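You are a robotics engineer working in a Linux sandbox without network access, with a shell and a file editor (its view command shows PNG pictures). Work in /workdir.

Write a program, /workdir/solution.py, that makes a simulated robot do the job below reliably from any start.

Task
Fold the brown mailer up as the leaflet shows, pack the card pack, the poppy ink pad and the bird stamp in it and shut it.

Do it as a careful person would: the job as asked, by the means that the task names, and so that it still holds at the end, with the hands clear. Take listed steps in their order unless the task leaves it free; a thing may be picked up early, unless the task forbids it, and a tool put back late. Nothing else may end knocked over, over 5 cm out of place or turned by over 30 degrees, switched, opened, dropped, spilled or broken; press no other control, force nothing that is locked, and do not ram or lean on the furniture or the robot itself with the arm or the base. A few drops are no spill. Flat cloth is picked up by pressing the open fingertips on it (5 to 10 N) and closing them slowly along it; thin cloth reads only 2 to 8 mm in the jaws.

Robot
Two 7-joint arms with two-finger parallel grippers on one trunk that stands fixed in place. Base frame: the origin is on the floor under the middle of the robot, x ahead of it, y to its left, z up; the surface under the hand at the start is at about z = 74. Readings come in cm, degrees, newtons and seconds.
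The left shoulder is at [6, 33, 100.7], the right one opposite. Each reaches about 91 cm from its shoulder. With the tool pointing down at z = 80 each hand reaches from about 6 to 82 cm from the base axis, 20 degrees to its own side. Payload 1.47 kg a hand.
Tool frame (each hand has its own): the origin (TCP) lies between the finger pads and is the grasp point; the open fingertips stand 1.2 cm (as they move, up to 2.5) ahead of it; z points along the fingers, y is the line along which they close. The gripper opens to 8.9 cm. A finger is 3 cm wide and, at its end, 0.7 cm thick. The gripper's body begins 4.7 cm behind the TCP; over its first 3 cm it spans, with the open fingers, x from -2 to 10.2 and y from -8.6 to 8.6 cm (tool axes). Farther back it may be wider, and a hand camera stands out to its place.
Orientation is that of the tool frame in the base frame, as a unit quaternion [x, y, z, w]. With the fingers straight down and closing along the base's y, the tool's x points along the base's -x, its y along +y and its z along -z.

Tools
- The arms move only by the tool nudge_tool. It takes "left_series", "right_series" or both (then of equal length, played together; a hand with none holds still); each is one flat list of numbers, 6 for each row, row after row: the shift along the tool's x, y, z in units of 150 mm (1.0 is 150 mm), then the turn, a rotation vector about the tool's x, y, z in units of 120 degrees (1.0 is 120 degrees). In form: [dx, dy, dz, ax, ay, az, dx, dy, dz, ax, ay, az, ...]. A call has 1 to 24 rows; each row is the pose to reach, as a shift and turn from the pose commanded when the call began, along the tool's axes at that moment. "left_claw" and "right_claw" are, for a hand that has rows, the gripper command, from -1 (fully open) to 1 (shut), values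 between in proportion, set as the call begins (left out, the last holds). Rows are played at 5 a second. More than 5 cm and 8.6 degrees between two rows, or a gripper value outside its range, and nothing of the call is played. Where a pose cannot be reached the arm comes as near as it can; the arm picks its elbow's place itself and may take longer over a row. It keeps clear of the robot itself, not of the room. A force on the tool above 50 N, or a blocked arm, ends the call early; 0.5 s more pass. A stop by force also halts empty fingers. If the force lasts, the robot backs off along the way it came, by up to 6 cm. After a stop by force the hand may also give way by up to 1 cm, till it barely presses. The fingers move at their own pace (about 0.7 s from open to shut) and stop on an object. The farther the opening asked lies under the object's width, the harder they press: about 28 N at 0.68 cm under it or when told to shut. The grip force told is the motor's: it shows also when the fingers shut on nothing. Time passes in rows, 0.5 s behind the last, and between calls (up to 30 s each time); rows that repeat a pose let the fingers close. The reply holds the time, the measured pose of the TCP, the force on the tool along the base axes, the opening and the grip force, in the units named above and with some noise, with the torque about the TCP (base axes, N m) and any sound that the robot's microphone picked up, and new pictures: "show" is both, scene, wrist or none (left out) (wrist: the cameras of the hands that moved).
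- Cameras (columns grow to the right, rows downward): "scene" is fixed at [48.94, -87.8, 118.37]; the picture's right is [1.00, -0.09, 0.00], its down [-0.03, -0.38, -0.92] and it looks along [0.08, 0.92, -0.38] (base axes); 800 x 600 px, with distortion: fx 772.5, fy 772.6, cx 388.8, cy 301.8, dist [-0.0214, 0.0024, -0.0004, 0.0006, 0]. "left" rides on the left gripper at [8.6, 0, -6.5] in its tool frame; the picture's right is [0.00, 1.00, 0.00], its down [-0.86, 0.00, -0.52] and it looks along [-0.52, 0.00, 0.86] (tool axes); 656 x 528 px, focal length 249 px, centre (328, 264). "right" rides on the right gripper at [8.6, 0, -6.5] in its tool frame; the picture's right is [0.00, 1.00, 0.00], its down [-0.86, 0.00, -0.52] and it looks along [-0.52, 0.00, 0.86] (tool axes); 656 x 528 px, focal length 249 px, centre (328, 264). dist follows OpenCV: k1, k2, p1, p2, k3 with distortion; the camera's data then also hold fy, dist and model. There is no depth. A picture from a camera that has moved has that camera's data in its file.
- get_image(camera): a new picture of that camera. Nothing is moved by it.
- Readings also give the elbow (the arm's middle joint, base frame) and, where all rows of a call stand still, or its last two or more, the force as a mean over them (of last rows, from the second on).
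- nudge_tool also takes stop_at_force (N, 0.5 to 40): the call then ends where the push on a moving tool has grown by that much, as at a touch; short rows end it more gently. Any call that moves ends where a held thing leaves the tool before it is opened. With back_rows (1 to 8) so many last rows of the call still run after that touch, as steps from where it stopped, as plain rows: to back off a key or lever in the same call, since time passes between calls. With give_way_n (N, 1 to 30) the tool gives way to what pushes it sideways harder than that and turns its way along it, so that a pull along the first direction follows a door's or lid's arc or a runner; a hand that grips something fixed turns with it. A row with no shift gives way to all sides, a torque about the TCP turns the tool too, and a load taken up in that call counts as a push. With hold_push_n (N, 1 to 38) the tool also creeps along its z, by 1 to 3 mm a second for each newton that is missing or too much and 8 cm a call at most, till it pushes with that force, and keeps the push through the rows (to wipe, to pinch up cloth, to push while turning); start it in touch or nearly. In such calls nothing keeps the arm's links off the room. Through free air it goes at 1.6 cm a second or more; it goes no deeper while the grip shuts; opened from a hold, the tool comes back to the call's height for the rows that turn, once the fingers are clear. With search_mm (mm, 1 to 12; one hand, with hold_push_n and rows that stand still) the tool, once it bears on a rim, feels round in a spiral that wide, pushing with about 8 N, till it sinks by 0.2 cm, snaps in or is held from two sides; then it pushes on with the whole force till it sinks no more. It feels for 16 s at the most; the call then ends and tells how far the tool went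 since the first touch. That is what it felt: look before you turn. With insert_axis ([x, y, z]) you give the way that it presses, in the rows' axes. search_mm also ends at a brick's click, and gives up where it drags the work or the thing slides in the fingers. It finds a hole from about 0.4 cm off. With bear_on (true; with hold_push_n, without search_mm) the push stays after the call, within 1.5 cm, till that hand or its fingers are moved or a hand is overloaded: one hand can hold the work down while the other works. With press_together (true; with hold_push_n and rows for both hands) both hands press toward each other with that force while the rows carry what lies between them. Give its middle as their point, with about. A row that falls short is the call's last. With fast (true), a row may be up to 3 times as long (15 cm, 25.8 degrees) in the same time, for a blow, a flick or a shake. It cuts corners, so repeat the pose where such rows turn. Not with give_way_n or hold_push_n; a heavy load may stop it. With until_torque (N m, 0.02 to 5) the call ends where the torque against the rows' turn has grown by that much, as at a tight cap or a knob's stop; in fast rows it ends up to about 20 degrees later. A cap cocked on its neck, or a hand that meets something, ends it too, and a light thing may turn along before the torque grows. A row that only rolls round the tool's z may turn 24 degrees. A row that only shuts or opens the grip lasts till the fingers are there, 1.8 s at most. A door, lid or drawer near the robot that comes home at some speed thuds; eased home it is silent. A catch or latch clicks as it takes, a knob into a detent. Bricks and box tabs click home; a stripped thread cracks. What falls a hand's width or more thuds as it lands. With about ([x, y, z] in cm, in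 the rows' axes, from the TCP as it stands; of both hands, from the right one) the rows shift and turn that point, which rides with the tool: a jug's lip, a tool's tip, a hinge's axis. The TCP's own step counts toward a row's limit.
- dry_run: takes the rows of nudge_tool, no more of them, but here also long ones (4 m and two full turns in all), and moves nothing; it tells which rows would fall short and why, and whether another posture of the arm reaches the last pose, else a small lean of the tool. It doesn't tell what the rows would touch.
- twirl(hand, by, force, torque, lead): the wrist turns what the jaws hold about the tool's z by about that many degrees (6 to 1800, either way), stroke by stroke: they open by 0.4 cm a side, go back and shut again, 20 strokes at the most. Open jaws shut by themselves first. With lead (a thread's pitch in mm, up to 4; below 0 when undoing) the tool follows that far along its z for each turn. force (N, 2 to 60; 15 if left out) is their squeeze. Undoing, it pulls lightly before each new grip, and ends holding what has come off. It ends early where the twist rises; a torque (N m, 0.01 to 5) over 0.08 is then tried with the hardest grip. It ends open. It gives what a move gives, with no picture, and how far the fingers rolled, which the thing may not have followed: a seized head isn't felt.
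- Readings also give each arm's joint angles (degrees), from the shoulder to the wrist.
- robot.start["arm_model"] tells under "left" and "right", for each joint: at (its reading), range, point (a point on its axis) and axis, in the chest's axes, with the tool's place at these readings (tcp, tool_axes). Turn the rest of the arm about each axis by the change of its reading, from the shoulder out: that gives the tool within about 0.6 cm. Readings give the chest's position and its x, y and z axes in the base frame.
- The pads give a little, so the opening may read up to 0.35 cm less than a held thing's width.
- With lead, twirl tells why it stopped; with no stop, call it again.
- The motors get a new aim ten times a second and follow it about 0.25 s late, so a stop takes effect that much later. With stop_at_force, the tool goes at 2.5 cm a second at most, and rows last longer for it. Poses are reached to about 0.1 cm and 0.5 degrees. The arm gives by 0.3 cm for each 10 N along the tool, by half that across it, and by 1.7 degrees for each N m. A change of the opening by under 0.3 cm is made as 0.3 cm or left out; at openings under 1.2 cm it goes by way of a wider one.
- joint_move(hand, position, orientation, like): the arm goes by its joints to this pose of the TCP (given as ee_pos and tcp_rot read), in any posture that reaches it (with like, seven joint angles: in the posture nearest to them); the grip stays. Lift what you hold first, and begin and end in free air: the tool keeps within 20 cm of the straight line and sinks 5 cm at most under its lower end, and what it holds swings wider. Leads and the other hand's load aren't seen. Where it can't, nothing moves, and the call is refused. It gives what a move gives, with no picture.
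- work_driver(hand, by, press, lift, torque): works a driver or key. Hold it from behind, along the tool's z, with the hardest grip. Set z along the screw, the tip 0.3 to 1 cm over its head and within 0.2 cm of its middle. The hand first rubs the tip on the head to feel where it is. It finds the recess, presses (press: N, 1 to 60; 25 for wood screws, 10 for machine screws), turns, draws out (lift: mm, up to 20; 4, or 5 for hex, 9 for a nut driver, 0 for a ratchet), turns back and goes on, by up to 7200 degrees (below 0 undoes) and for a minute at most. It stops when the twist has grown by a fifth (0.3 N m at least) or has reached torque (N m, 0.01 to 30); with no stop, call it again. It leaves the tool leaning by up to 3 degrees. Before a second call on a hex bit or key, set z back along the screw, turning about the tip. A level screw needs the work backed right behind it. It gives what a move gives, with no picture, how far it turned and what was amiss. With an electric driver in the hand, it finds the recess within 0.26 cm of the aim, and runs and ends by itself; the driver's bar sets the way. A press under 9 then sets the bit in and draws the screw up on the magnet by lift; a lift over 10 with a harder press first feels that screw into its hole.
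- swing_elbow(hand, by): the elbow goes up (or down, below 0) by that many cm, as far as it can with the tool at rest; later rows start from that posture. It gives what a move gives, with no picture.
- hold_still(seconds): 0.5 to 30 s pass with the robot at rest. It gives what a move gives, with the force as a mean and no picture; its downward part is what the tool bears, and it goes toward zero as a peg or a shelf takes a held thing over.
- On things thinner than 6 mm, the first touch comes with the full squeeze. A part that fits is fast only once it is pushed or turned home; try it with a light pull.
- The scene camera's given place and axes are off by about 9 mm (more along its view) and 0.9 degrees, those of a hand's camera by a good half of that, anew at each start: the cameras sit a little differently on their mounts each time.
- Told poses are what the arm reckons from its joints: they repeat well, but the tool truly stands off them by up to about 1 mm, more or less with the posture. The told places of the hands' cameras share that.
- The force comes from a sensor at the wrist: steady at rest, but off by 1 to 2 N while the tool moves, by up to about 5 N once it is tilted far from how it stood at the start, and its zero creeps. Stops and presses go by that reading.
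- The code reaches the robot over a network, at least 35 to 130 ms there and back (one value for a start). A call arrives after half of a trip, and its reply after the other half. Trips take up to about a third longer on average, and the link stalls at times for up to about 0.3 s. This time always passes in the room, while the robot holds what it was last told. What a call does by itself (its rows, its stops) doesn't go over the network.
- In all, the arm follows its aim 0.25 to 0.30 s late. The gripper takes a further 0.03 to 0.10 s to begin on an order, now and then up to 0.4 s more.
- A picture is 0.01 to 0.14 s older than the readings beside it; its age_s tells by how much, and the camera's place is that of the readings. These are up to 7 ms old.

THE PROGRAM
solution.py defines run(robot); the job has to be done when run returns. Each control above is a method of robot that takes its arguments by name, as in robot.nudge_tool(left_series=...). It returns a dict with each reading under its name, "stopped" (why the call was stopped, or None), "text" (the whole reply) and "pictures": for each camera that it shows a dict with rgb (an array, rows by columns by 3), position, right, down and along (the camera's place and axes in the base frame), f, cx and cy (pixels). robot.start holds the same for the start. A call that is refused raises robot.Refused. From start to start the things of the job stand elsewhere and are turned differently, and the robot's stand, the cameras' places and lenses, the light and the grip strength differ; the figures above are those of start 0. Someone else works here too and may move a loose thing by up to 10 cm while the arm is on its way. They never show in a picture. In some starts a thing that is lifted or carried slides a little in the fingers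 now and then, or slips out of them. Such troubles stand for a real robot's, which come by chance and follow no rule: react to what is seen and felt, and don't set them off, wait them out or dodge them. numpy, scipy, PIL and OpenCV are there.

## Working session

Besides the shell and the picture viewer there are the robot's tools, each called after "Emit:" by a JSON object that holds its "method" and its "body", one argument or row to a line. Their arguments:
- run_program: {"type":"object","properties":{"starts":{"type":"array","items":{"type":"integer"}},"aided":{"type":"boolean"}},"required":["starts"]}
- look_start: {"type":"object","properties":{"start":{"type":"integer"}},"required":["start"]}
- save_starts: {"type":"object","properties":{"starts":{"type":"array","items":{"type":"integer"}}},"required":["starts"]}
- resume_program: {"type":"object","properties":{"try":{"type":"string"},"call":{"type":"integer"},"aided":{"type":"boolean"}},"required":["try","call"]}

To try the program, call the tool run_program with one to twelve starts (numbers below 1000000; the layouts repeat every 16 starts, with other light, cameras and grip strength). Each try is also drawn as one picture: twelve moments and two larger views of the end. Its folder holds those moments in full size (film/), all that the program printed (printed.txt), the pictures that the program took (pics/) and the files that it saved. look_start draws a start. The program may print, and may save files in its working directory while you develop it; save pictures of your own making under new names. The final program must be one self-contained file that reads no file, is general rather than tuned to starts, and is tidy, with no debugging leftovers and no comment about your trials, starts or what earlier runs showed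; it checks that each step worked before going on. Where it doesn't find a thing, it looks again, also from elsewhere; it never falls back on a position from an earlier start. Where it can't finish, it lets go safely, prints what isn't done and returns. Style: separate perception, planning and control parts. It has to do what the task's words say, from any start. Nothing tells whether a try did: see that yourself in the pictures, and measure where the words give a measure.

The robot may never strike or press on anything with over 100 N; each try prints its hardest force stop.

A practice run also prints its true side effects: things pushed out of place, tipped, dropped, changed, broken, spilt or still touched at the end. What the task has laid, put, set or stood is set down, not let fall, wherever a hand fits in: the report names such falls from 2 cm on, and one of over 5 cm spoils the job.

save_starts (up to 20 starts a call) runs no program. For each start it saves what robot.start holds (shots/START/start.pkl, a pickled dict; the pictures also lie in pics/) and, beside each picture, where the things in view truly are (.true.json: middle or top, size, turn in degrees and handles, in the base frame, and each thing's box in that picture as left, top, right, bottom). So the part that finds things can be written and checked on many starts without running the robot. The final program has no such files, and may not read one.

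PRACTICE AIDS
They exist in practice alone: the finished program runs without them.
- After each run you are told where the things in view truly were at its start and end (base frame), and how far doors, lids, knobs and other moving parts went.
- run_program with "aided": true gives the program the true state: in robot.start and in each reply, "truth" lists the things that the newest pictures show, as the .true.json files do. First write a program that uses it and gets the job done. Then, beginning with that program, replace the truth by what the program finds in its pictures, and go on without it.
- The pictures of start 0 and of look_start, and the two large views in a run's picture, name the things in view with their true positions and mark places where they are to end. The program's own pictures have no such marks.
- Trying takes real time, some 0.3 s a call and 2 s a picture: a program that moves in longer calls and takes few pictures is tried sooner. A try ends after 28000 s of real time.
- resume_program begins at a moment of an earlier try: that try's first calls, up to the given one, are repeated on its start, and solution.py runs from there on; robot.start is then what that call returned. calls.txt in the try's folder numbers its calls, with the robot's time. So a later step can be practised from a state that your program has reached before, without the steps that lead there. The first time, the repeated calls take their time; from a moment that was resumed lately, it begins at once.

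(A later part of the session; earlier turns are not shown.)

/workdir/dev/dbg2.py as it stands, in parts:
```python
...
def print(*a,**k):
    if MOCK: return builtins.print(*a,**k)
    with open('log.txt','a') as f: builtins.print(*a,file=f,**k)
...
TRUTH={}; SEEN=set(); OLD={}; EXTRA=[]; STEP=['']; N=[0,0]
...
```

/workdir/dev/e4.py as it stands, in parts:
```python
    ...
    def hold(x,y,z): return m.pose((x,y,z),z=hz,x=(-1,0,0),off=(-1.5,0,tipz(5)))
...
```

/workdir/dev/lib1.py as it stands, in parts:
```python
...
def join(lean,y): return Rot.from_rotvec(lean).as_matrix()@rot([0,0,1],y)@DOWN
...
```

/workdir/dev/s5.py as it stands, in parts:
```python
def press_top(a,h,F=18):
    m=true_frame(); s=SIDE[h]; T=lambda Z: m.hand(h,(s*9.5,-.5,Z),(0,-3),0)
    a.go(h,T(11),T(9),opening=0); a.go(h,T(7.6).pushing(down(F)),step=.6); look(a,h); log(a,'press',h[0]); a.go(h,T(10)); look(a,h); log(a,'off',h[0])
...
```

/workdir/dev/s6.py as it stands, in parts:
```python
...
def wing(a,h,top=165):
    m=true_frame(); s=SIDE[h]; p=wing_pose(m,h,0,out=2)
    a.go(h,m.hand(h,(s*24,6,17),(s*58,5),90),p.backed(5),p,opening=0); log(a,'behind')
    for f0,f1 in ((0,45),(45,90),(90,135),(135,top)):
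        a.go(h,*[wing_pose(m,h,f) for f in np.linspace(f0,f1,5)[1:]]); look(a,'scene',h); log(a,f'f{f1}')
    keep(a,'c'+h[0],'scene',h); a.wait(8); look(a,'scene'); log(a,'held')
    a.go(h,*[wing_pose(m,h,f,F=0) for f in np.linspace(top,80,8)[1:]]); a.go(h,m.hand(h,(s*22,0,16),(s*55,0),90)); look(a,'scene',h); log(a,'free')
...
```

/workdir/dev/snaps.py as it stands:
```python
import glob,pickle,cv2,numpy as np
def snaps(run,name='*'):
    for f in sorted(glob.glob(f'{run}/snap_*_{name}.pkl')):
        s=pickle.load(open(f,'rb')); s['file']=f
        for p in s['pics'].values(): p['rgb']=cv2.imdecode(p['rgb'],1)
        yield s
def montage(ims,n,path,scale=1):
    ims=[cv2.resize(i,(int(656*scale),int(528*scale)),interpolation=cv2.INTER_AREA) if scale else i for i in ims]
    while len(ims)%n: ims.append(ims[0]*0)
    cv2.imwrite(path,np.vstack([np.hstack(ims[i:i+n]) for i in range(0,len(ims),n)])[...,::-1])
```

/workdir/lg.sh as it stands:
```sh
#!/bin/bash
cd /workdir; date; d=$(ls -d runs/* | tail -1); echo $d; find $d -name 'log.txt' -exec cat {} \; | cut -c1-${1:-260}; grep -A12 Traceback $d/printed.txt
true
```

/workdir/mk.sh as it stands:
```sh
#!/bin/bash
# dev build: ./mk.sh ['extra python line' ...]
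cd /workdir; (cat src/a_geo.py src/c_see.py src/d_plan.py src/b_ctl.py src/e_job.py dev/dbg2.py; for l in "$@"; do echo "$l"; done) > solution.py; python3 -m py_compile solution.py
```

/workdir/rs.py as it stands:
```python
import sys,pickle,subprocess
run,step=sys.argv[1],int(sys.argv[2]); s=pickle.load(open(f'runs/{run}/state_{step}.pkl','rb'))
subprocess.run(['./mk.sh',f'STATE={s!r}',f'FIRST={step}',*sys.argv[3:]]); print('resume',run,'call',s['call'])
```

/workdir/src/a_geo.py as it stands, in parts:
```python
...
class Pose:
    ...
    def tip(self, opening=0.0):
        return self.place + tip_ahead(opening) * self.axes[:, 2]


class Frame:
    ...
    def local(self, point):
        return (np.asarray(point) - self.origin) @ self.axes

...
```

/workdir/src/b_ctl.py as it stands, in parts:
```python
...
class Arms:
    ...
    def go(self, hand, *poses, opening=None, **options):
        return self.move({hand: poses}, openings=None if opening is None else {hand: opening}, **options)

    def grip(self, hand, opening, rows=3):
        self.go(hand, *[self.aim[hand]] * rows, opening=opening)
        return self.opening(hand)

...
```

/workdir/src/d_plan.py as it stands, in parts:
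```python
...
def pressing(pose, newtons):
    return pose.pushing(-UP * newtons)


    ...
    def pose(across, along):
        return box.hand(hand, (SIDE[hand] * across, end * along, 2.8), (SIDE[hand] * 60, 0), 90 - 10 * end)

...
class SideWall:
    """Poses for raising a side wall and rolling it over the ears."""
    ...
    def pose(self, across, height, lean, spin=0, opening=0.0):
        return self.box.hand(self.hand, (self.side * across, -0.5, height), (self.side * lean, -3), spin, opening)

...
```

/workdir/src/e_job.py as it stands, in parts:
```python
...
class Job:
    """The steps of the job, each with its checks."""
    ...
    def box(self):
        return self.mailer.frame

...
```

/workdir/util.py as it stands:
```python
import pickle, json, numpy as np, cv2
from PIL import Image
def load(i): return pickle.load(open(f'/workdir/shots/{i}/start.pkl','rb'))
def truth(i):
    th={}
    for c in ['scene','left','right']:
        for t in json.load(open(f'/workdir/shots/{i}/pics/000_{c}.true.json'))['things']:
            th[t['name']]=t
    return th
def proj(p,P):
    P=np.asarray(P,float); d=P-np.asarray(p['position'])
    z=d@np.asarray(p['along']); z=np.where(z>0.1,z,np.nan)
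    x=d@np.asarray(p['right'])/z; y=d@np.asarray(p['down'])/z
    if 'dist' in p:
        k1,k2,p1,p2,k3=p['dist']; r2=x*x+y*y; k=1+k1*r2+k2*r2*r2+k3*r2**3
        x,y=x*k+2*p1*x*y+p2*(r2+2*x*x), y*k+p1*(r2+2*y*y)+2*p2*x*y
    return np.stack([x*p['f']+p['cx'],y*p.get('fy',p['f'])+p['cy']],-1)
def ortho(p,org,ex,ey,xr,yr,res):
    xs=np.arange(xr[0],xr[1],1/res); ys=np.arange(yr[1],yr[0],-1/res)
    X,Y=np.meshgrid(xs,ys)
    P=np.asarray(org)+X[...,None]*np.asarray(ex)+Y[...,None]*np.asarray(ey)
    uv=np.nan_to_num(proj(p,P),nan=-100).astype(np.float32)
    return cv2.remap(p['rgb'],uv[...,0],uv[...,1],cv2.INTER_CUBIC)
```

View /workdir/v/m.png

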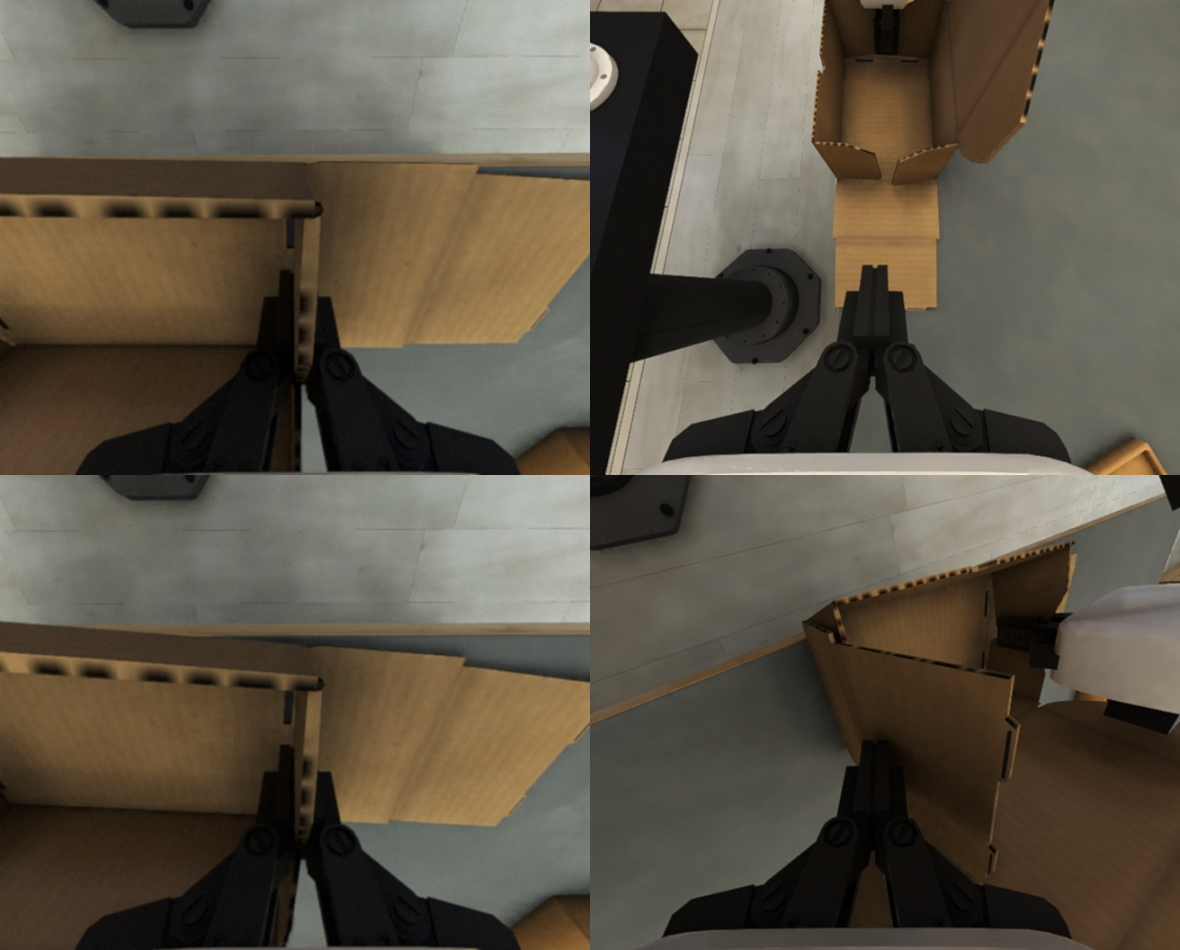

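```bash
cd /workdir && cat > dev/x1.py <<'E'
def x1(self):
    arms,wall=self.arms,SideWall(self.box,'right')
    def m(t): EXTRA.append(' '.join(f"{k}={TRUTH[n]['now']:.1f}" for k,n in(('F','front wall'),('ro','right outer wall'),('rt','right wall top'),('ri','right inner wall')))+f" z{self.box.local(arms.pose('right').tip(1))[2]:.2f} g{arms.reply['right_grasp_force']}"); self.mark(t)
    for w in (1.2,1.12,1.06,1.02):
        arms.grip('right',1.6)
        arms.go('right',wall.pose(9.5,1.0,0,0,1.3))
        arms.grip('right',w,5); m(f'w{w}')
        arms.go('right',pressing(wall.pose(9.5,0.8,0,0,1.3),32),step=0.4); m(f'palm')
        arms.go('right',wall.pose(9.5,1.0,0,0,1.3))
    arms.grip('right',3); m('open')
Job.fold_left_side=x1
E
python3 rs.py 042_start7 7 "$(cat dev/x1.py)" STOP=8
```

```text
resume 042_start7 call 182
```

Emit:
{"method": "resume_program", "body": {
  "try": "042_start7",
  "call": 182,
  "aided": true
}}

```text
start 7: the program ran to its end; ended at 309 s after 21 calls; force stops 0; side effects: order box left front ear is still touched; order box left back ear is still touched; order box right inner is still touched; picture: runs/046_start7/film.png
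truly, at the start (base frame, cm): brown mailer middle [56.9, 24.1, 74.1], turned -62.0 degrees; card pack middle [55.0, -13.2, 75.2], turned 25.0 degrees; brown mailer inside top [57.3, 24.3, 74.3], turned -62.0 degrees; poppy ink pad middle [58.3, -21.5, 75.2], turned 18.0 degrees; bird stamp middle [61.5, -29.4, 75.3], turned 28.0 degrees; order tray middle [58.2, -21.1, 74.6], turned 22.0 degrees; brown mailer front wall middle [48.3, 19.6, 74.1], turned to 0.0 degrees (shut 90.0, open 0.0); brown mailer left front ear middle [42.7, 30.5, 74.1], turned to -0.0 degrees (shut 90.0, open 0.0); brown mailer right front ear middle [54.0, 8.8, 74.1], turned to -0.0 degrees (shut 90.0, open 0.0); brown mailer left outer wall middle [50.7, 36.1, 74.1], turned to 0.0 degrees (shut 90.0, open 0.0); brown mailer right outer wall middle [63.2, 12.2, 74.1], turned to 0.0 degrees (shut 90.0, open 0.0); brown mailer left wall top middle [48.8, 39.6, 74.1], turned to 0.0 degrees (shut 90.0, open 0.0); brown mailer right inner wall middle [66.8, 5.2, 74.1], turned to 0.0 degrees (shut 90.0, open 0.0); brown mailer right wall top middle [65.0, 8.6, 74.1], turned to 0.0 degrees (shut 90.0, open 0.0); brown mailer back wall middle [65.6, 28.7, 74.1], turned to -0.0 degrees (shut 90.0, open 0.0); brown mailer left inner wall middle [47.0, 43.1, 74.1], turned to 0.0 degrees (shut 90.0, open 0.0)
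truly, at the end (base frame, cm): brown mailer middle [44.8, 27.3, 74.1], turned -91.0 degrees; card pack middle [55.0, -13.2, 75.2], turned 25.0 degrees; brown mailer inside top [45.2, 27.3, 74.3], turned -91.0 degrees; poppy ink pad middle [58.3, -21.5, 75.2], turned 18.0 degrees; bird stamp middle [61.5, -29.4, 75.3], turned 28.0 degrees; brown mailer right outer wall middle [44.7, 17.4, 77.8], turned to 89.4 degrees (shut 90.0, open 0.0); brown mailer right inner wall middle [44.7, 18.7, 78.2], turned to 104.2 degrees (shut 90.0, open 0.0); brown mailer right front ear middle [40.9, 17.8, 78.0], turned to 89.5 degrees (shut 90.0, open 0.0); brown mailer left front ear middle [41.2, 36.9, 78.0], turned to 89.7 degrees (shut 90.0, open 0.0); brown mailer left back ear middle [48.6, 36.7, 77.9], turned to 89.8 degrees (shut 90.0, open 0.0); brown mailer right wall top middle [44.7, 17.7, 81.6], turned to 66.3 degrees (shut 90.0, open 0.0); brown mailer right back ear middle [48.3, 17.7, 77.9], turned to 89.5 degrees (shut 90.0, open 0.0); brown mailer left outer wall middle [45.1, 40.8, 74.2], turned to 0.4 degrees (shut 90.0, open 0.0); brown mailer left wall top middle [45.1, 44.8, 74.2], turned to 0.6 degrees (shut 90.0, open 0.0); brown mailer front wall middle [38.3, 27.4, 77.7], turned to 83.2 degrees (shut 90.0, open 0.0); brown mailer back wall middle [51.3, 27.2, 77.8], turned to 85.7 degrees (shut 90.0, open 0.0)
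truly, parts that move: brown mailer front wall turns from 90 (shut) to 0 (open) degrees: 0 at the start, 0 to 83.2 on the way, 83.2 at the end; brown mailer left front ear turns from 90 (shut) to 0 (open) degrees: -0 at the start, -0 to 90.8 on the way, 89.7 at the end; brown mailer right front ear turns from 90 (shut) to 0 (open) degrees: -0 at the start, -0 to 90.2 on the way, 89.5 at the end; brown mailer left outer wall turns from 90 (shut) to 0 (open) degrees: 0 at the start, 0 to 0.4 on the way, 0.4 at the end; brown mailer right outer wall turns from 90 (shut) to 0 (open) degrees: 0 at the start, 0 to 90.2 on the way, 89.4 at the end; brown mailer left wall top turns from 90 (shut) to 0 (open) degrees: 0 at the start, 0 to 0.6 on the way, 0.6 at the end; brown mailer right inner wall turns from 90 (shut) to 0 (open) degrees: 0 at the start, 0 to 116.2 on the way, 104.2 at the end; brown mailer right wall top turns from 90 (shut) to 0 (open) degrees: 0 at the start, 0 to 71.4 on the way, 66.3 at the end
```

```bash
cd /workdir && ./lg.sh | sed 's/|l[^|]*|/|/'
```

```text
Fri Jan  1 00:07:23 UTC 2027
runs/046_start7
7:w1.2 #185 t283 |r[9.5 -0.5 1.0] F[-1 1 0] w1.23 | ri=111 ro=90 rfe=90 rt=66 lfe=90 lbe=90 rbe=90 F=83 B=85 c=(44.9,27.3,-91,0) pack=(55.0,-13.2,75.2,25,0) pad=(58.3,-21.5,75.2,18,0) stamp=(61.5,-29.4,75.3,28,0) F=82.7 ro=89.
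7:palm #186 t286 |r[9.4 -0.5 0.8] F[5 -3 21] w1.23 | ri=108 rt=71 F=82.9 ro=90.2 rt=71.4 ri=107.8 z0.76 g2.7
7:w1.12 #190 t290 |r[9.5 -0.7 1.0] F[-0 0 -0] w1.11 | ri=110 rt=68 F=83.0 ro=89.9 rt=68.1 ri=110.2 z1.01 g1.3
7:palm #191 t292 |r[9.4 -0.6 0.8] F[9 -5 21] w1.2 | ri=108 rt=70 F=83.0 ro=90.0 rt=69.6 ri=108.5 z0.80 g3.0
7:w1.06 #195 t297 |r[9.5 -0.6 1.0] F[-0 0 0] w1.08 | ri=110 rt=68 F=83.1 ro=89.9 rt=68.3 ri=110.5 z0.99 g0.7
7:palm #196 t298 |r[9.5 -0.6 0.8] F[9 -5 21] w1.17 |  F=83.1 ro=90.1 rt=69.3 ri=109.2 z0.76 g4.0
7:w1.02 #200 t305 |r[9.5 -0.6 1.0] F[0 0 -0] w1.05 |  F=83.2 ro=90.0 rt=68.1 ri=111.0 z0.99 g0.5
7:palm #201 t306 |r[9.4 -0.5 0.8] F[9 -5 21] w1.11 |  F=83.2 ro=90.1 rt=69.3 ri=109.6 z0.80 g3.1
7:open #203 t309 |r[9.5 -0.5 1.0] F[-1 0 1] w2.97 | ri=104 rt=66 F=83.2 ro=89.4 rt=66.3 ri=104.2 z1.01 g0.1
7:DONE #203 t309 |r[9.5 -0.5 1.0] F[-1 0 1] w2.97 | 
```

```bash
cd /workdir && cat > dev/x1.py <<'E'
def x1(self):
    arms,wall=self.arms,SideWall(self.box,'right')
    def m(t): EXTRA.append(' '.join(f"{k}={TRUTH[n]['now']:.1f}" for k,n in(('F','front wall'),('B','back wall'),('ro','right outer wall'),('rt','right wall top'),('ri','right inner wall')))+f" z{self.box.local(arms.pose('right').tip(1))[2]:.2f} g{arms.reply['right_grasp_force']}"); self.mark(t)
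    arms.grip('left',2); m('left open')
    for w in (1.25,1.1):
        arms.grip('right',w+.35); m('wide')
        arms.grip('right',w,3)
        arms.go('right',wall.pose(9.5,1.0,0,0,1.3)); m(f'w{w}')
        arms.go('right',pressing(wall.pose(9.5,0.8,0,0,1.3),20),step=0.4); m(f'palm')
        arms.go('right',pressing(wall.pose(9.5,0.6,0,0,1.3),30),step=0.4); m(f'palm')
        arms.go('right',wall.pose(9.5,1.0,0,0,1.3))
    arms.grip('right',3); m('open')
Job.fold_left_side=x1
E
python3 rs.py 042_start7 7 "$(cat dev/x1.py)" STOP=8
```

```text
resume 042_start7 call 182
```

Emit:
{"method": "resume_program", "body": {
  "try": "042_start7",
  "call": 182,
  "aided": true
}}

```text
start 7: the program ran to its end; ended at 299 s after 15 calls; force stops 0; side effects: order box left back ear is still touched; picture: runs/047_start7/film.png
truly, at the start (base frame, cm): brown mailer middle [56.9, 24.1, 74.1], turned -62.0 degrees; card pack middle [55.0, -13.2, 75.2], turned 25.0 degrees; brown mailer inside top [57.3, 24.3, 74.3], turned -62.0 degrees; poppy ink pad middle [58.3, -21.5, 75.2], turned 18.0 degrees; bird stamp middle [61.5, -29.4, 75.3], turned 28.0 degrees; order tray middle [58.2, -21.1, 74.6], turned 22.0 degrees; brown mailer front wall middle [48.3, 19.6, 74.1], turned to 0.0 degrees (shut 90.0, open 0.0); brown mailer left front ear middle [42.7, 30.5, 74.1], turned to -0.0 degrees (shut 90.0, open 0.0); brown mailer right front ear middle [54.0, 8.8, 74.1], turned to -0.0 degrees (shut 90.0, open 0.0); brown mailer left outer wall middle [50.7, 36.1, 74.1], turned to 0.0 degrees (shut 90.0, open 0.0); brown mailer right outer wall middle [63.2, 12.2, 74.1], turned to 0.0 degrees (shut 90.0, open 0.0); brown mailer left wall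 top middle [48.8, 39.6, 74.1], turned to 0.0 degrees (shut 90.0, open 0.0); brown mailer right inner wall middle [66.8, 5.2, 74.1], turned to 0.0 degrees (shut 90.0, open 0.0); brown mailer right wall top middle [65.0, 8.6, 74.1], turned to 0.0 degrees (shut 90.0, open 0.0); brown mailer back wall middle [65.6, 28.7, 74.1], turned to -0.0 degrees (shut 90.0, open 0.0); brown mailer left inner wall middle [47.0, 43.1, 74.1], turned to 0.0 degrees (shut 90.0, open 0.0)
truly, at the end (base frame, cm): brown mailer middle [44.6, 27.5, 74.1], turned -91.0 degrees; card pack middle [55.0, -13.2, 75.2], turned 25.0 degrees; brown mailer inside top [45.0, 27.5, 74.3], turned -91.0 degrees; poppy ink pad middle [58.3, -21.5, 75.2], turned 18.0 degrees; bird stamp middle [61.5, -29.4, 75.3], turned 28.0 degrees; brown mailer right outer wall middle [44.5, 17.7, 77.8], turned to 89.8 degrees (shut 90.0, open 0.0); brown mailer right inner wall middle [44.5, 18.4, 78.0], turned to 104.9 degrees (shut 90.0, open 0.0); brown mailer right front ear middle [40.7, 18.1, 78.0], turned to 89.5 degrees (shut 90.0, open 0.0); brown mailer left back ear middle [48.5, 37.3, 78.0], turned to 83.0 degrees (shut 90.0, open 0.0); brown mailer left front ear middle [40.9, 37.4, 78.0], turned to 83.9 degrees (shut 90.0, open 0.0); brown mailer right wall top middle [44.5, 18.0, 81.5], turned to 74.3 degrees (shut 90.0, open 0.0); brown mailer right back ear middle [48.3, 18.0, 78.0], turned to 89.5 degrees (shut 90.0, open 0.0); brown mailer left outer wall middle [44.7, 41.0, 74.2], turned to 0.0 degrees (shut 90.0, open 0.0); brown mailer left wall top middle [44.8, 45.0, 74.2], turned to 0.5 degrees (shut 90.0, open 0.0); brown mailer front wall middle [38.0, 27.6, 77.7], turned to 83.4 degrees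 (shut 90.0, open 0.0); brown mailer back wall middle [51.2, 27.5, 77.8], turned to 83.4 degrees (shut 90.0, open 0.0)
truly, parts that move: brown mailer front wall turns from 90 (shut) to 0 (open) degrees: 0 at the start, 0 to 83.4 on the way, 83.4 at the end; brown mailer left front ear turns from 90 (shut) to 0 (open) degrees: -0 at the start, -0 to 90.8 on the way, 83.9 at the end; brown mailer right front ear turns from 90 (shut) to 0 (open) degrees: -0 at the start, -0 to 89.8 on the way, 89.5 at the end; brown mailer left outer wall turns from 90 (shut) to 0 (open) degrees: 0 at the start, 0 to 0.4 on the way, 0 at the end; brown mailer right outer wall turns from 90 (shut) to 0 (open) degrees: 0 at the start, 0 to 90.2 on the way, 89.8 at the end; brown mailer left wall top turns from 90 (shut) to 0 (open) degrees: 0 at the start, 0 to 0.6 on the way, 0.5 at the end; brown mailer right inner wall turns from 90 (shut) to 0 (open) degrees: 0 at the start, 0 to 116.2 on the way, 104.9 at the end; brown mailer right wall top turns from 90 (shut) to 0 (open) degrees: 0 at the start, 0 to 76.3 on the way, 74.3 at the end
```

```bash
cd /workdir && ./lg.sh | sed 's/|l[^|]*|/|/'
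```

```text
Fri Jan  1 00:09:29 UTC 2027
runs/047_start7
7:left open #183 t280 |r[9.6 -0.4 1.6] F[1 0 3] w0.93 | ri=116 ro=90 rfe=90 rt=64 lfe=84 lbe=82 rbe=90 F=83 B=85 c=(44.7,27.5,-91,0) pack=(55.0,-13.2,75.2,25,0) pad=(58.3,-21.5,75.2,18,0) stamp=(61.5,-29.4,75.3,28,0) F=82.6 B
7:wide #184 t282 |r[9.2 -0.3 1.5] F[0 0 0] w1.68 | ri=109 lbe=79 B=83 c=(44.6,27.1,-91,0) F=82.6 B=83.4 ro=89.7 rt=64.0 ri=109.2 z1.49 g1.2
7:w1.25 #186 t284 |r[9.5 -0.3 1.1] F[1 0 2] w1.08 | ri=113 rt=66 lbe=82 c=(44.7,27.4,-91,0) F=82.6 B=83.3 ro=90.0 rt=65.6 ri=112.9 z1.10 g1.2
7:palm #187 t285 |r[9.5 -0.4 0.8] F[5 -2 14] w1.17 | ri=110 rt=68 F=82.7 B=82.9 ro=90.0 rt=68.0 ri=110.0 z0.81 g3.2
7:palm #188 t286 |r[9.5 -0.3 0.8] F[8 -4 23] w1.2 | ri=108 lbe=84 c=(44.7,27.6,-91,0) F=82.9 B=82.9 ro=90.0 rt=69.2 ri=108.5 z0.81 g3.4
7:wide #190 t290 |r[9.3 -0.4 1.0] F[0 1 -0] w1.44 | lbe=79 c=(44.7,27.1,-91,0) F=82.9 B=82.9 ro=89.7 rt=67.5 ri=108.2 z1.02 g1.6
7:w1.1 #192 t292 |r[9.6 -0.4 1.0] F[0 0 0] w0.96 | ri=112 lbe=81 c=(44.7,27.4,-91,0) F=82.9 B=82.9 ro=90.0 rt=67.7 ri=112.2 z0.99 g1.4
7:palm #193 t293 |r[9.5 -0.4 0.8] F[5 -2 13] w0.99 | ri=110 lbe=83 F=82.9 B=82.9 ro=90.0 rt=69.1 ri=110.2 z0.84 g2.4
7:palm #195 t297 |r[9.5 -0.5 0.7] F[5 -1 22] w1.2 | ri=103 rt=76 lbe=85 c=(44.8,27.8,-90,0) <row 2 (right hand): held thing left tool; commanded > F=83.3 B=83.3 ro=90.1 rt=76.3 ri=103.0 z0.72 g1.9
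7:open #197 t299 |r[9.5 -0.4 0.9] F[0 1 0] w3.03 | ri=105 rt=74 lbe=83 c=(44.6,27.5,-91,0) F=83.4 B=83.4 ro=89.8 rt=74.3 ri=104.9 z0.90 g0.1
7:DONE #197 t299 |r[9.5 -0.4 0.9] F[0 1 0] w3.03 | 
```

```bash
cd /workdir && for s in 0 9; do echo == $s; grep -E '^(14):|^13:look|TROUBLE' runs/042_start$s/log.txt | cut -c1-200; done; grep -E '^(14):(pressed|look|DONE)' runs/042_start15/log.txt | cut -c1-200; cat dev/mock2.py
```

```text
== 0
13:look35 e(-0.0,-0.1,-0) a0.98 rw-3 #275 t479 |l[-4.3 -6.2 3.7] F[2 1 5] w0.27 | lid=-1 rw=90
13:look36 e(-0.0,-0.1,-0) a0.98  #280 t485 | 
13:look37 e(-0.1,-0.4,-0) a0.99 lw-3 #291 t511 |r[4.5 -6.3 3.7] F[-0 -1 6] w0.32 | B=89 lw=94 lid=-1 pad=(50.7,14.9,76.7,0,0) stamp=(50.8,14.8,78.4,0,0)
14:look38 e(-0.0,-0.0,-0) a0.98  #296 t518 | c=(49.8,14.8,-89,0) pack=(50.3,14.7,75.1,1,0)
14:steer #303 t536 |l[0.1 -2.0 14.3] F[-0 1 3] w7.05 |r[10.2 -1.9 7.2] F[1 -2 7] | lid=36 tk=78 pack=(50.2,14.8,75.1,2,0) pad=(50.5,14.8,76.7,1,0)
14:steer #304 t537 |l[0.1 -2.1 12.5] F[0 1 2] w7.05 |r[10.2 -1.9 7.2] F[1 -2 8] | lid=42 tk=96
14:steer #305 t539 |l[0.1 -2.0 11.0] F[1 0 3] w7.05 |r[10.2 -1.9 7.2] F[0 -2 6] | lid=46 tk=107
14:steer #306 t540 |l[0.1 -1.9 10.1] F[0 0 2] w7.05 |r[10.2 -1.9 7.2] F[0 -2 7] | lid=49 tk=112
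14:steer #307 t541 |l[0.2 -1.7 9.6] F[0 -2 4] w7.13 |r[10.2 -1.9 7.2] F[-0 -2 6] | lid=54
14:steer #308 t542 |l[0.1 -1.9 9.3] F[-1 1 4] w7.13 |r[10.2 -1.9 7.2] F[0 -2 7] | lid=60 tk=108
14:steer #310 t544 |l[0.1 -2.5 8.8] F[-0 3 2] w7.07 |r[10.2 -1.9 7.2] F[-1 -2 8] | lid=72 tk=103 stamp=(50.7,14.8,78.4,1,0) <row 1 (left hand): held thing left tool; commanded p>
14:steer #311 t545 |l[0.1 -2.8 8.4] F[0 1 3] w7.05 |r[10.2 -1.9 7.1] F[-1 -2 8] | lid=83 tk=96
14:pressed #312 t546 |l[0.1 -2.6 7.8] F[-1 3 7] w7.13 |r[10.3 -1.9 7.1] F[-2 -1 6] | B=91 lid=91 tk=88
14:look39 e(-0.0,-0.0,0) a0.99 lid-6 #319 t563 | lid=86 tk=93
14:DONE #319 t563 | 
== 9
13:look36 e(-0.1,-0.1,0) a0.91 rw-3 #274 t456 |l[-4.3 -6.2 3.8] F[-0 -0 7] w0.33 | B=87 lid=-1 rw=91 c=(49.8,15.3,-90,0) pack=(50.2,15.2,75.1,-180,0) pad=(50.5,15.1,76.7,180,0)
13:look37 e(-0.1,-0.1,0) a0.96  #279 t462 | 
13:look38 e(0.0,-0.1,0) a0.95  #290 t487 |r[4.4 -6.1 3.8] F[0 -1 4] w0.28 | B=89 lw=94 lid=-1 c=(49.7,15.2,-90,0) pack=(50.1,15.0,75.1,-180,0) pad=(50.5,15.0,76.7,180,0) stamp=(50.6,15.1,78.4,180,0)
14:look39 e(-0.0,-0.1,0) a0.97  #295 t493 | 
14:steer #302 t509 |l[-0.0 -2.1 14.4] F[-1 1 3] w7.05 |r[10.2 -1.9 7.2] F[1 -1 7] | lid=36 tk=78
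14:steer #303 t510 |l[-0.0 -2.2 12.6] F[-2 1 2] w7.05 |r[10.2 -1.9 7.2] F[0 -1 6] | lid=41 tk=96
14:steer #304 t512 |l[0.1 -2.1 11.0] F[-1 -0 2] w7.05 |r[10.2 -1.9 7.2] F[1 -1 6] | lid=46 tk=108
14:steer #305 t513 |l[-0.0 -2.0 10.2] F[-1 0 3] w7.08 |r[10.2 -1.9 7.2] F[1 -1 6] | lid=49 tk=112
14:steer #306 t514 |l[0.1 -1.8 9.7] F[0 -0 4] w7.12 |r[10.2 -1.9 7.2] F[1 -1 7] | lid=52
14:steer #307 t515 |l[0.0 -2.1 9.4] F[-0 -0 4] w7.12 |r[10.2 -1.9 7.2] F[1 -1 6] | lid=60 tk=107
14:steer #309 t517 |l[-0.1 -2.6 8.9] F[-1 2 3] w7.05 |r[10.2 -1.9 7.2] F[0 -2 8] | lid=71 tk=104 <row 1 (left hand): held thing left tool; commanded p>
14:steer #310 t518 |l[0.0 -2.9 8.5] F[-0 2 4] w7.08 |r[10.2 -1.9 7.2] F[-0 -2 8] | lid=82 tk=97
14:pressed #311 t519 |l[0.0 -2.7 7.8] F[-1 2 7] w7.12 |r[10.2 -1.9 7.2] F[0 -2 8] | lid=91 tk=88
14:look40 e(-0.1,-0.1,0) a0.98 lid-8 #318 t534 | tk=90
14:DONE #318 t534 | 
14:look37 e(-0.1,0.1,0) a0.95  #284 t470 | c=(49.9,15.1,-90,0) stamp=(50.8,15.0,78.4,-1,0)
14:pressed #300 t497 |l[0.0 -2.6 7.8] F[-2 2 6] w7.14 |r[10.3 -2.0 7.2] F[1 -2 8] | lid=91 tk=88
14:look38 e(-0.0,0.1,-0) a0.99 lid-5 #307 t512 | lid=87 tk=93
14:DONE #307 t512 | 
"""python3 dev/mock2.py start edge : kinematic run of the whole job"""
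import sys; sys.path.insert(0,'/workdir/dev'); sys.path.insert(0,'/workdir')
from mock import *
from util import truth
S=load(); start=int(sys.argv[1]); edge=float(sys.argv[2]); T=truth(start); t=T['brown mailer']; quiet=len(sys.argv)>3
M=Mock([*t['centre'][:2],t['yaw']],start); st=pickle.load(open(f'/workdir/shots/{start}/start.pkl','rb')); M.start.update({k:st[k] for k in ('chest position','arm_model')})
S['MOCK_GOODS']={n:(*T[n]['centre'][:2],T[n]['yaw']) for n in S['GOODS']}
def log(job,tag):
    bad=any(W[0]<8 or W[2]<2.5 or W[3]>35 for h,W in M.worst.items() if h in M.moved) or M.hh<2 or M.aa<2
    if bad or not quiet: print(f"{S['STEP'][0]}:{tag:10s} t{M.t:.0f}",*[f"|{h[0]} lim{W[0]:.0f}(J{W[1]}) sv{W[2]:.1f} dq{W[3]:.0f} {S['r0'](M.q[h])}" for h,W in M.worst.items() if h in M.moved],f'hh{M.hh:.0f} aa{M.aa:.0f}')
    M.reset()
S['log']=log; S['require']=lambda c,o: None
def survey(job):
    for h,p in S['survey_poses'](54,15)[0].items(): job.arms.take_posture(h,S['POSTURES'][h],p)
    for P in S['survey_poses'](*np.clip(t['centre'][:2],(50,12),(56,24)))[1:]: job.arms.move({h:[p] for h,p in P.items()},openings={'left':0,'right':0}); log(job,'sv')
    job.mailer=S['Mailer'](S['Frame'](*t['centre'][:2],t['yaw'])); job.bench=S['Frame'](edge,15,-90)
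S['Job'].survey=survey
g=S['Arms'].grip
S['Arms'].grip=lambda s,h,o,rows=3: g(s,h,o,rows)+.4
S['run'](M)
```

```bash
cd /workdir
cat dev/mock.py; python3 - <<'E'
from util import truth
for s in range(16):
    T=truth(s); print(s,*[f"({T[n]['centre'][0]:.0f},{T[n]['centre'][1]:.0f},{T[n]['yaw']:.0f})" for n in ('brown mailer','card pack','poppy ink pad','bird stamp','order tray') if n in T])
E
```

```text
"""kinematic mock: python3 dev/mock.py [x y yaw] runs solution.py and prints the worst margins per log() section"""
import sys; sys.path.insert(0,'/workdir/dev'); sys.path.insert(0,'/workdir')
from kin import *
from scipy.spatial import ConvexHull
import cv2
def track(K,q,p,R):
    for it in range(12):
        pp,RR,P,A=K.fk(q)
        e=np.r_[p-pp,25*Rot.from_matrix(R@RR.T).as_rotvec()]; n=np.linalg.norm(e)
        if n<.02: break
        J=np.vstack([np.cross(A,pp-P).T,25*A.T])
        q=q+np.degrees(J.T@np.linalg.solve(J@J.T+np.eye(6)*.3,e*min(1,2.5/n)))
    return q,n
def margins(K,q):
    pp,RR,P,A=K.fk(q); J=np.vstack([np.cross(A,pp-P).T,25*A.T])
    m=np.minimum(q-K.rng[:,0],K.rng[:,1]-q); return m.min(),int(m.argmin())+1,np.linalg.svd(J)[1][-1]
def segd(a,b,c,d):
    t=np.linspace(0,1,12)[:,None]; P=a+(b-a)*t; Q=c+(d-c)*t; return np.linalg.norm(P[:,None]-Q[None],axis=2).min()
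_H={}
def hulls(w):
    k=round(w,1)
    if k not in _H:
        B=hand_boxes(w); B.append(np.array([[4.3*np.cos(a),4.3*np.sin(a),z] for a in np.arange(8)*np.pi/4 for z in (-15,-28)]))
        pts=[]
        for v in B:
            h=ConvexHull(v); e={tuple(sorted((s[i],s[(i+1)%3]))) for s in h.simplices for i in range(3)}
            pts+=[v[i]+(v[j]-v[i])*t for i,j in e for t in (0,.33,.66,1)]
        _H[k]=([ConvexHull(v).equations for v in B],np.unique(np.round(pts,2),axis=0),B)
    return _H[k]
PART=['fing','fing2','knuck']*2+['body','box','cam','brack','wrist']
def dist_pts(p,R,w,pts):
    L=(pts-p)@R; d=np.array([(L@E[:,:3].T+E[:,3]).max(1).min() for E in hulls(w)[0]]); return d
def hand_hand(a,b):
    d=dist_pts(*a,hulls(b[2])[1]@b[1].T+b[0]); return d.min()
def card_pts(S,m,angles,res=.5):
    out={}
    for n,(T,t) in S['fold'](angles).items():
        poly=np.array(S['PANELS'][n][3],np.float32); lo,hi=poly.min(0),poly.max(0)
        g=[(x,y) for x in np.arange(lo[0],hi[0],res) for y in np.arange(lo[1],hi[1],res) if cv2.pointPolygonTest(poly,(float(x),float(y)),False)>0]
        g+=[a+(b-a)*k for a,b in zip(poly,np.roll(poly,1,0)) for k in np.linspace(0,1,int(np.linalg.norm(b-a)/.3)+2)]
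        g=np.c_[np.array(g),np.full(len(g),.15)]; out[n]=(g@T.T+t)@m.axes.T+m.origin
    return out
def clear(S,m,angles,pose,w,lim=1.5):
    o=[]
    for n,pts in card_pts(S,m,angles).items():
        d=dist_pts(pose.place,pose.axes,w,pts)-.15
        if d.min()<lim: o.append(f"{S['SH'].get(n,n)}:"+'/'.join(f'{PART[i]}{d[i]:.1f}' for i in np.argsort(d)[:2] if d[i]<lim))
    z=(hulls(w)[1]@pose.axes.T+pose.place)[:,2].min()-74
    return ' '.join(o)+f' z{z:.1f}'
def draw(S,m,angles,hands,az=-60,el=20,sc=11,size=420,ctr=(0,3,9)):
    f=-np.array([np.cos(np.radians(el))*np.cos(np.radians(az)),np.cos(np.radians(el))*np.sin(np.radians(az)),np.sin(np.radians(el))]); r=np.cross(f,[0,0,1]); r/=np.linalg.norm(r); u=np.cross(r,f)
    zb=np.full((size,size),1e9); im=np.full((size,size,3),235,np.uint8); F=[]
    for n,(T,t) in S['fold'](angles).items():
        poly=np.array(S['PANELS'][n][3]); F.append((np.c_[poly,np.full(len(poly),.15)]@T.T+t,(90,160,220),1))
    for (pose,w),col in zip(hands,((200,120,90),(110,190,110),(150,150,150),(150,150,150))):
        for v in hulls(w)[2]:
            V=m.local(v@pose.axes.T+pose.place); F+=[(V[s],col,0) for s in ConvexHull(v).simplices]
    yy,xx=np.mgrid[:size,:size]
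    for V,col,edge in F:
        V=V-ctr; P=np.c_[size/2+sc*V@r,size/2-sc*V@u,V@f]; n=np.cross(V-V.mean(0),np.roll(V,1,0)-V.mean(0)).sum(0); n/=np.linalg.norm(n)+1e-9
        k=np.linalg.lstsq(np.c_[P[:,:2],np.ones(len(P))],P[:,2],rcond=None)[0]; M=np.zeros((size,size),np.uint8); pp=[np.round(P[:,:2]).astype(np.int32)]; cv2.fillPoly(M,pp,1)
        if edge: cv2.polylines(M,pp,True,2)
        d=np.clip(k[0]*xx+k[1]*yy+k[2],P[:,2].min(),P[:,2].max()); ok=(M>0)&(d<zb); zb[ok]=d[ok]; im[ok]=np.array(col)*(.55+.45*abs(n@unit3(np.array([.3,-.5,.8])))); im[ok&(M==2)]=0
    return im
def unit3(v): return v/np.linalg.norm(v)
class Mock:
    class Refused(Exception): pass
    def __init__(s,box,start=15):
        st=pickle.load(open(f'/workdir/shots/{start}/start.pkl','rb')); s.q={h:np.array(st[h+'_joint angles'],float) for h in KIN}; s.w={h:8.9 for h in KIN}; s.t=0; s.box=list(box); s.reset()
        s.cmd={h:KIN[h].fk(s.q[h])[:2] for h in KIN}; s.start=s.rep()
    def reset(s): s.worst={h:[999,0,99,0] for h in KIN}; s.hh=s.aa=99; s.moved=set()
    def rep(s):
        r={'t':s.t,'stopped':None,'text':'','pictures':{},'truth':[{'name':'brown mailer','centre':[s.box[0],s.box[1],74.1],'yaw':s.box[2],'tilt':0}]}
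        for h in KIN:
            p,R=s.cmd[h]; r.update({h+'_ee_pos':list(p),h+'_tcp_rot':list(Rot.from_matrix(R).as_quat()),h+'_ft_force':[0,0,0],h+'_wrist_torque':[0,0,0],h+'_width':round(s.w[h],1),h+'_joint angles':list(s.q[h])})
        return r
    def check(s):
        s.hh=min(s.hh,hand_hand(*[(*s.cmd[h],s.w[h]) for h in KIN]))
        A,B=(KIN[h].caps(s.q[h]) for h in KIN); s.aa=min(s.aa,min(segd(a[0],a[1],b[0],b[1])-a[2]-b[2] for a in A[2:] for b in B[2:]))
    def nudge_tool(s,**a):
        c0=dict(s.cmd); ser={h:np.reshape(a[h+'_series'],(-1,6)) for h in KIN if a.get(h+'_series')}
        for h in ser:
            if h+'_claw' in a: s.w[h]=(1-a[h+'_claw'])*4.45
        n=len(next(iter(ser.values())))
        for i in range(n):
            for h,v in ser.items():
                p=c0[h][0]+c0[h][1]@v[i,:3]*15; R=c0[h][1]@Rot.from_rotvec(np.radians(v[i,3:]*120)).as_matrix(); q0=s.q[h]
                s.q[h],e=track(KIN[h],q0,p,R); s.cmd[h]=(p,R); m,j,sv=margins(KIN[h],s.q[h]); W=s.worst[h]; s.moved.add(h)
                if m<W[0]: W[0],W[1]=m,j
                W[2]=min(W[2],sv if e<.1 else -e); W[3]=max(W[3],abs(s.q[h]-q0).max())
            s.check()
        s.t+=n*.2+.6; return s.rep()
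    def hold_still(s,seconds): s.t+=seconds; return s.rep()
    def get_image(s,camera): r=s.rep(); r['pictures']={camera:None}; return r
    def joint_move(s,hand,position,orientation,like):
        R=Rot.from_quat(orientation).as_matrix(); q,ok=KIN[hand].ik(np.array(position),R,like,pull=like); s.q[hand]=q; s.cmd[hand]=(np.array(position),R); s.t+=1.5
        if not ok: print('JM FAIL')
        return s.rep()
def load(path='/workdir/solution.py'):
    S={'MOCK':True}; exec(compile(open(path).read(),path,'exec'),S); return S
if __name__=='__main__':
    S=load(); box=[float(v) for v in sys.argv[1:4]] or [49,23.3,-90]; M=Mock(box)
    def log(arms,tag,*a,**k):
        print(f"{tag:10s} t{M.t:.0f}",*[f"|{h[0]} lim{W[0]:.0f}(J{W[1]}) sv{W[2]:.1f} dq{W[3]:.0f} {S['r0'](M.q[h])}" for h,W in M.worst.items() if h in M.moved],f'hh{M.hh:.0f} aa{M.aa:.0f}'); M.reset()
    S['log']=log; S['run'](M)
def postures(h,pose,n=40,seed=0):
    K=KIN[h]; rng=np.random.default_rng(seed); out=[]
    for i in range(n):
        j3=rng.uniform(-150,150); az=np.degrees(np.arctan2(abs(pose.place[1]-K.pt[0][1]),pose.place[0]-6))
        q,ok=K.ik(pose.place,pose.axes,[az-j3*.8,rng.uniform(-40,60),j3,110,rng.uniform(-90,90),rng.uniform(0,90),rng.uniform(-150,100)],it=40)
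        if ok and K.fk(q)[2][3][2]>106 and all(abs(q-o).max()>20 for o in out): out.append(q)
    return out
def follow(S,h,poses,q):
    K=KIN[h]; w=[999,0,99]
    for r in S['rows_through'](h,poses[0],poses[1:],4.5):
        q,e=track(K,q,r.place,r.axes); m,j,sv=margins(K,q)
        if m<w[0]: w[0],w[1]=m,j
        w[2]=min(w[2],sv if e<.1 else -e)
    return w,q
def best(S,h,poses,k=3,tag=''):
    R=[(follow(S,h,poses,q),q) for q in postures(h,poses[0])]
    R.sort(key=lambda r:-min(r[0][0][0],4*r[0][0][2]))
    for (w,qe),q in R[:k]: print(tag,h[0],f'lim{w[0]:.0f}(J{w[1]}) sv{w[2]:.1f}',S['r0'](q),'->',S['r0'](qe))
0 (54,8,-60) (64,-33,-140) (59,-26,-147) (54,-19,-137)
1 (58,20,-87) (71,-20,-63) (63,-23,-70) (55,-27,-60) (64,-23,-66)
2 (53,26,-106) (69,-25,164) (72,-17,157) (74,-9,167)
3 (55,18,-100) (57,-18,86) (66,-20,79) (74,-20,89) (65,-20,83)
4 (55,18,-58) (49,-19,80) (58,-21,73) (66,-23,82) (57,-21,76)
5 (53,24,-118) (55,-8,17) (57,-16,10) (60,-25,20) (57,-16,14)
6 (58,17,-55) (60,-21,56) (67,-26,49) (74,-31,59) (67,-26,53)
7 (57,24,-62) (55,-13,25) (58,-22,18) (62,-29,28) (58,-21,22)
8 (53,9,-123) (71,-34,-114) (63,-30,-121) (55,-26,-111) (63,-30,-117)
9 (53,21,-100) (66,-17,72) (75,-20,65) (83,-23,75)
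10 (52,16,-114) (60,-41,-165) (58,-32,-172) (56,-24,-162)
11 (52,20,-69) (65,-30,-168) (64,-21,-175) (62,-12,-165) (64,-21,-171)
12 (58,14,-37) (77,-16,-26) (72,-24,-33) (68,-31,-23) (72,-24,-29)
13 (56,26,-107) (78,-11,-94) (70,-10,-101) (61,-9,-91)
14 (54,18,-78) (54,-19,88) (63,-20,81) (71,-20,91) (62,-20,85)
15 (54,24,-89) (70,-16,-80) (62,-18,-87) (53,-19,-77) (62,-18,-83)
```

```bash
cd /workdir && grep -E '^(9|10|11):' runs/042_start9/log.txt | sed 's/|[lr]\[[^|]*//g' | cut -c1-170; for s in 0 1 7 15; do grep -hE '^(9|10|11):find' runs/042_start$s/log.txt | sed 's/|[lr]\[[^|]*//g' | awk '{printf "%s %s; ", $1,$2}'; echo; done; for s in 0 1 7 13 15; do echo $s; grep -hE '^1:' runs/042_start$s/log.txt | sed 's/|[lr]\[[^|]*//g' | cut -c1-90; done
```

```text
9:find23 e(0.2,0.1,0) #186 t296 | 
9:find24 e(-0.0,0.1,0) #189 t300 | 
9:gripped #192 t306 | 
9:carried #193 t311 | pack=(50.0,14.9,84.9,-180,0)
9:set #195 t314 | pack=(50.0,14.9,75.1,-180,0) <row 7 (right hand): force on tool changed by as much as >
9:find25 LOST #199 t318 | 
10:find26 e(-0.1,-0.0,0) #203 t325 | 
10:find27 e(0.0,0.2,0) #206 t328 | 
10:gripped #209 t334 | 
10:carried #210 t340 | pad=(50.0,14.9,84.0,180,0)
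10:set #212 t342 | pad=(50.1,14.9,76.7,180,0) <row 3 (right hand): force on tool changed by as much as >
10:find28 e(0.1,-0.2,0) #216 t345 | 
11:find29 LOST #220 t354 | 
11:find30 e(0.1,-0.1,0) #223 t360 | 
11:find31 e(0.1,-0.1,-1) #231 t370 | stamp=(73.4,-22.2,75.3,75,0)
11:find32 e(-0.1,-0.0,0) #234 t374 | 
11:gripped #237 t380 | 
11:carried #238 t385 | stamp=(50.3,14.9,85.2,180,0)
11:set #240 t388 | stamp=(50.2,15.0,78.4,180,0) <row 7 (right hand): force on tool changed by as much as >
11:find33 e(0.4,-0.2,-88) #244 t391 | 
9:find24 e(-0.2,-0.1,-0); 9:find25 e(-0.2,0.2,0); 9:find26 LOST; 10:find27 e(-0.2,-0.0,-2); 10:find28 e(-0.1,0.0,-0); 10:find29 e(0.1,0.0,-2); 11:find30 e(-0.1,0.1,-1); 11:find31 e(-0.1,0.2,-0); 11:find32 LOST; 
9:find23 e(0.1,-0.0,0); 9:find24 e(0.1,-0.0,0); 9:find25 e(-0.0,-0.1,0); 9:find26 e(0.0,0.2,0); 10:find27 e(0.0,-0.0,-0); 10:find28 e(0.0,0.0,-0); 10:find29 e(0.1,0.4,0); 11:find30 e(0.1,0.0,-0); 11:find31 e(-0.1,0.1,0); 11:find32 e(-0.1,0.3,1); 
9:find28 e(0.1,-0.0,0); 9:find29 LOST; 
9:find23 e(0.2,0.1,0); 9:find24 e(0.1,0.1,0); 9:find25 e(0.4,-0.1,0); 10:find26 e(0.1,0.1,0); 10:find27 e(0.0,0.1,-0); 10:find28 e(0.2,0.0,-2); 11:find29 e(0.1,0.2,-0); 11:find30 e(0.1,-0.1,0); 11:find31 e(0.5,0.1,90); 
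0
1:look5 e(-0.0,-0.1,0) a0.99  #22 t28 | c=(54.5,7.8,-60,0) pack=(64.2,-32.7,75.2,-140,0) p
1:look6 e(-0.0,-0.2,-1) a1.00  #31 t42 | c=(47.8,24.6,-87,0) stamp=(53.6,-18.8,75.3,-137,0
1:look7 e(0.0,-0.1,-1) a1.00  #39 t51 | c=(47.3,25.4,-90,0)
1
1:look5 e(0.0,-0.0,0) a0.99  #22 t27 | c=(57.9,19.8,-87,0) pack=(71.3,-19.5,75.2,-63,0) pa
1:look6 e(0.1,0.0,-0) a1.00  #30 t36 | c=(52.1,25.6,-89,0)
7
1:look5 e(0.2,0.0,-0) a0.99  #22 t26 | c=(56.9,24.1,-62,0) pack=(55.0,-13.2,75.2,25,0) pad
1:look6 e(0.1,0.1,-1) a1.00  #30 t36 | c=(50.3,25.2,-80,0)
1:look7 e(0.1,0.1,-1) a1.00  #38 t43 | c=(48.8,25.5,-84,0)
1:look8 e(0.2,0.1,-0) a1.00  #46 t50 | c=(48.3,25.5,-86,0)
1:look9 e(0.2,0.1,-0) a1.00  #54 t58 | c=(48.0,25.5,-87,0)
1:look10 e(0.1,0.1,-0) a1.00  #62 t64 | c=(47.8,25.5,-88,0)
1:look11 e(0.1,0.1,-0) a1.00  #70 t71 | c=(47.5,25.5,-88,0)
13
1:look5 e(-0.0,0.0,-0) a0.99  #22 t26 | c=(56.3,26.2,-107,0) pack=(78.4,-11.2,75.2,-94,0) 
1:look6 e(0.0,-0.0,-0) a1.00  #30 t35 | c=(47.5,25.8,-92,0)
15
1:look5 e(-0.0,0.1,-0) a1.00  #22 t25 | c=(53.7,23.5,-89,0) pack=(70.5,-16.4,75.2,-80,0) p
1:look6 e(-0.1,0.1,0) a1.00  #30 t32 | c=(47.5,25.6,-89,0)
```

```bash
cd /workdir && python3 - <<'E'
import sys; sys.path.insert(0,'dev')
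from snaps import *
ims=[]
for r,n in ((0,26),(0,32),(9,25),(9,29),(13,23),(15,31)):
    s=[s for s in snaps(f'runs/042_start{r}','find') if f'snap_{n}_' in s['file']][0]; ims.append(s['pics']['right']['rgb'])
montage(ims,3,'v/m.png',0.75)
E
```

```text
(no output)
```

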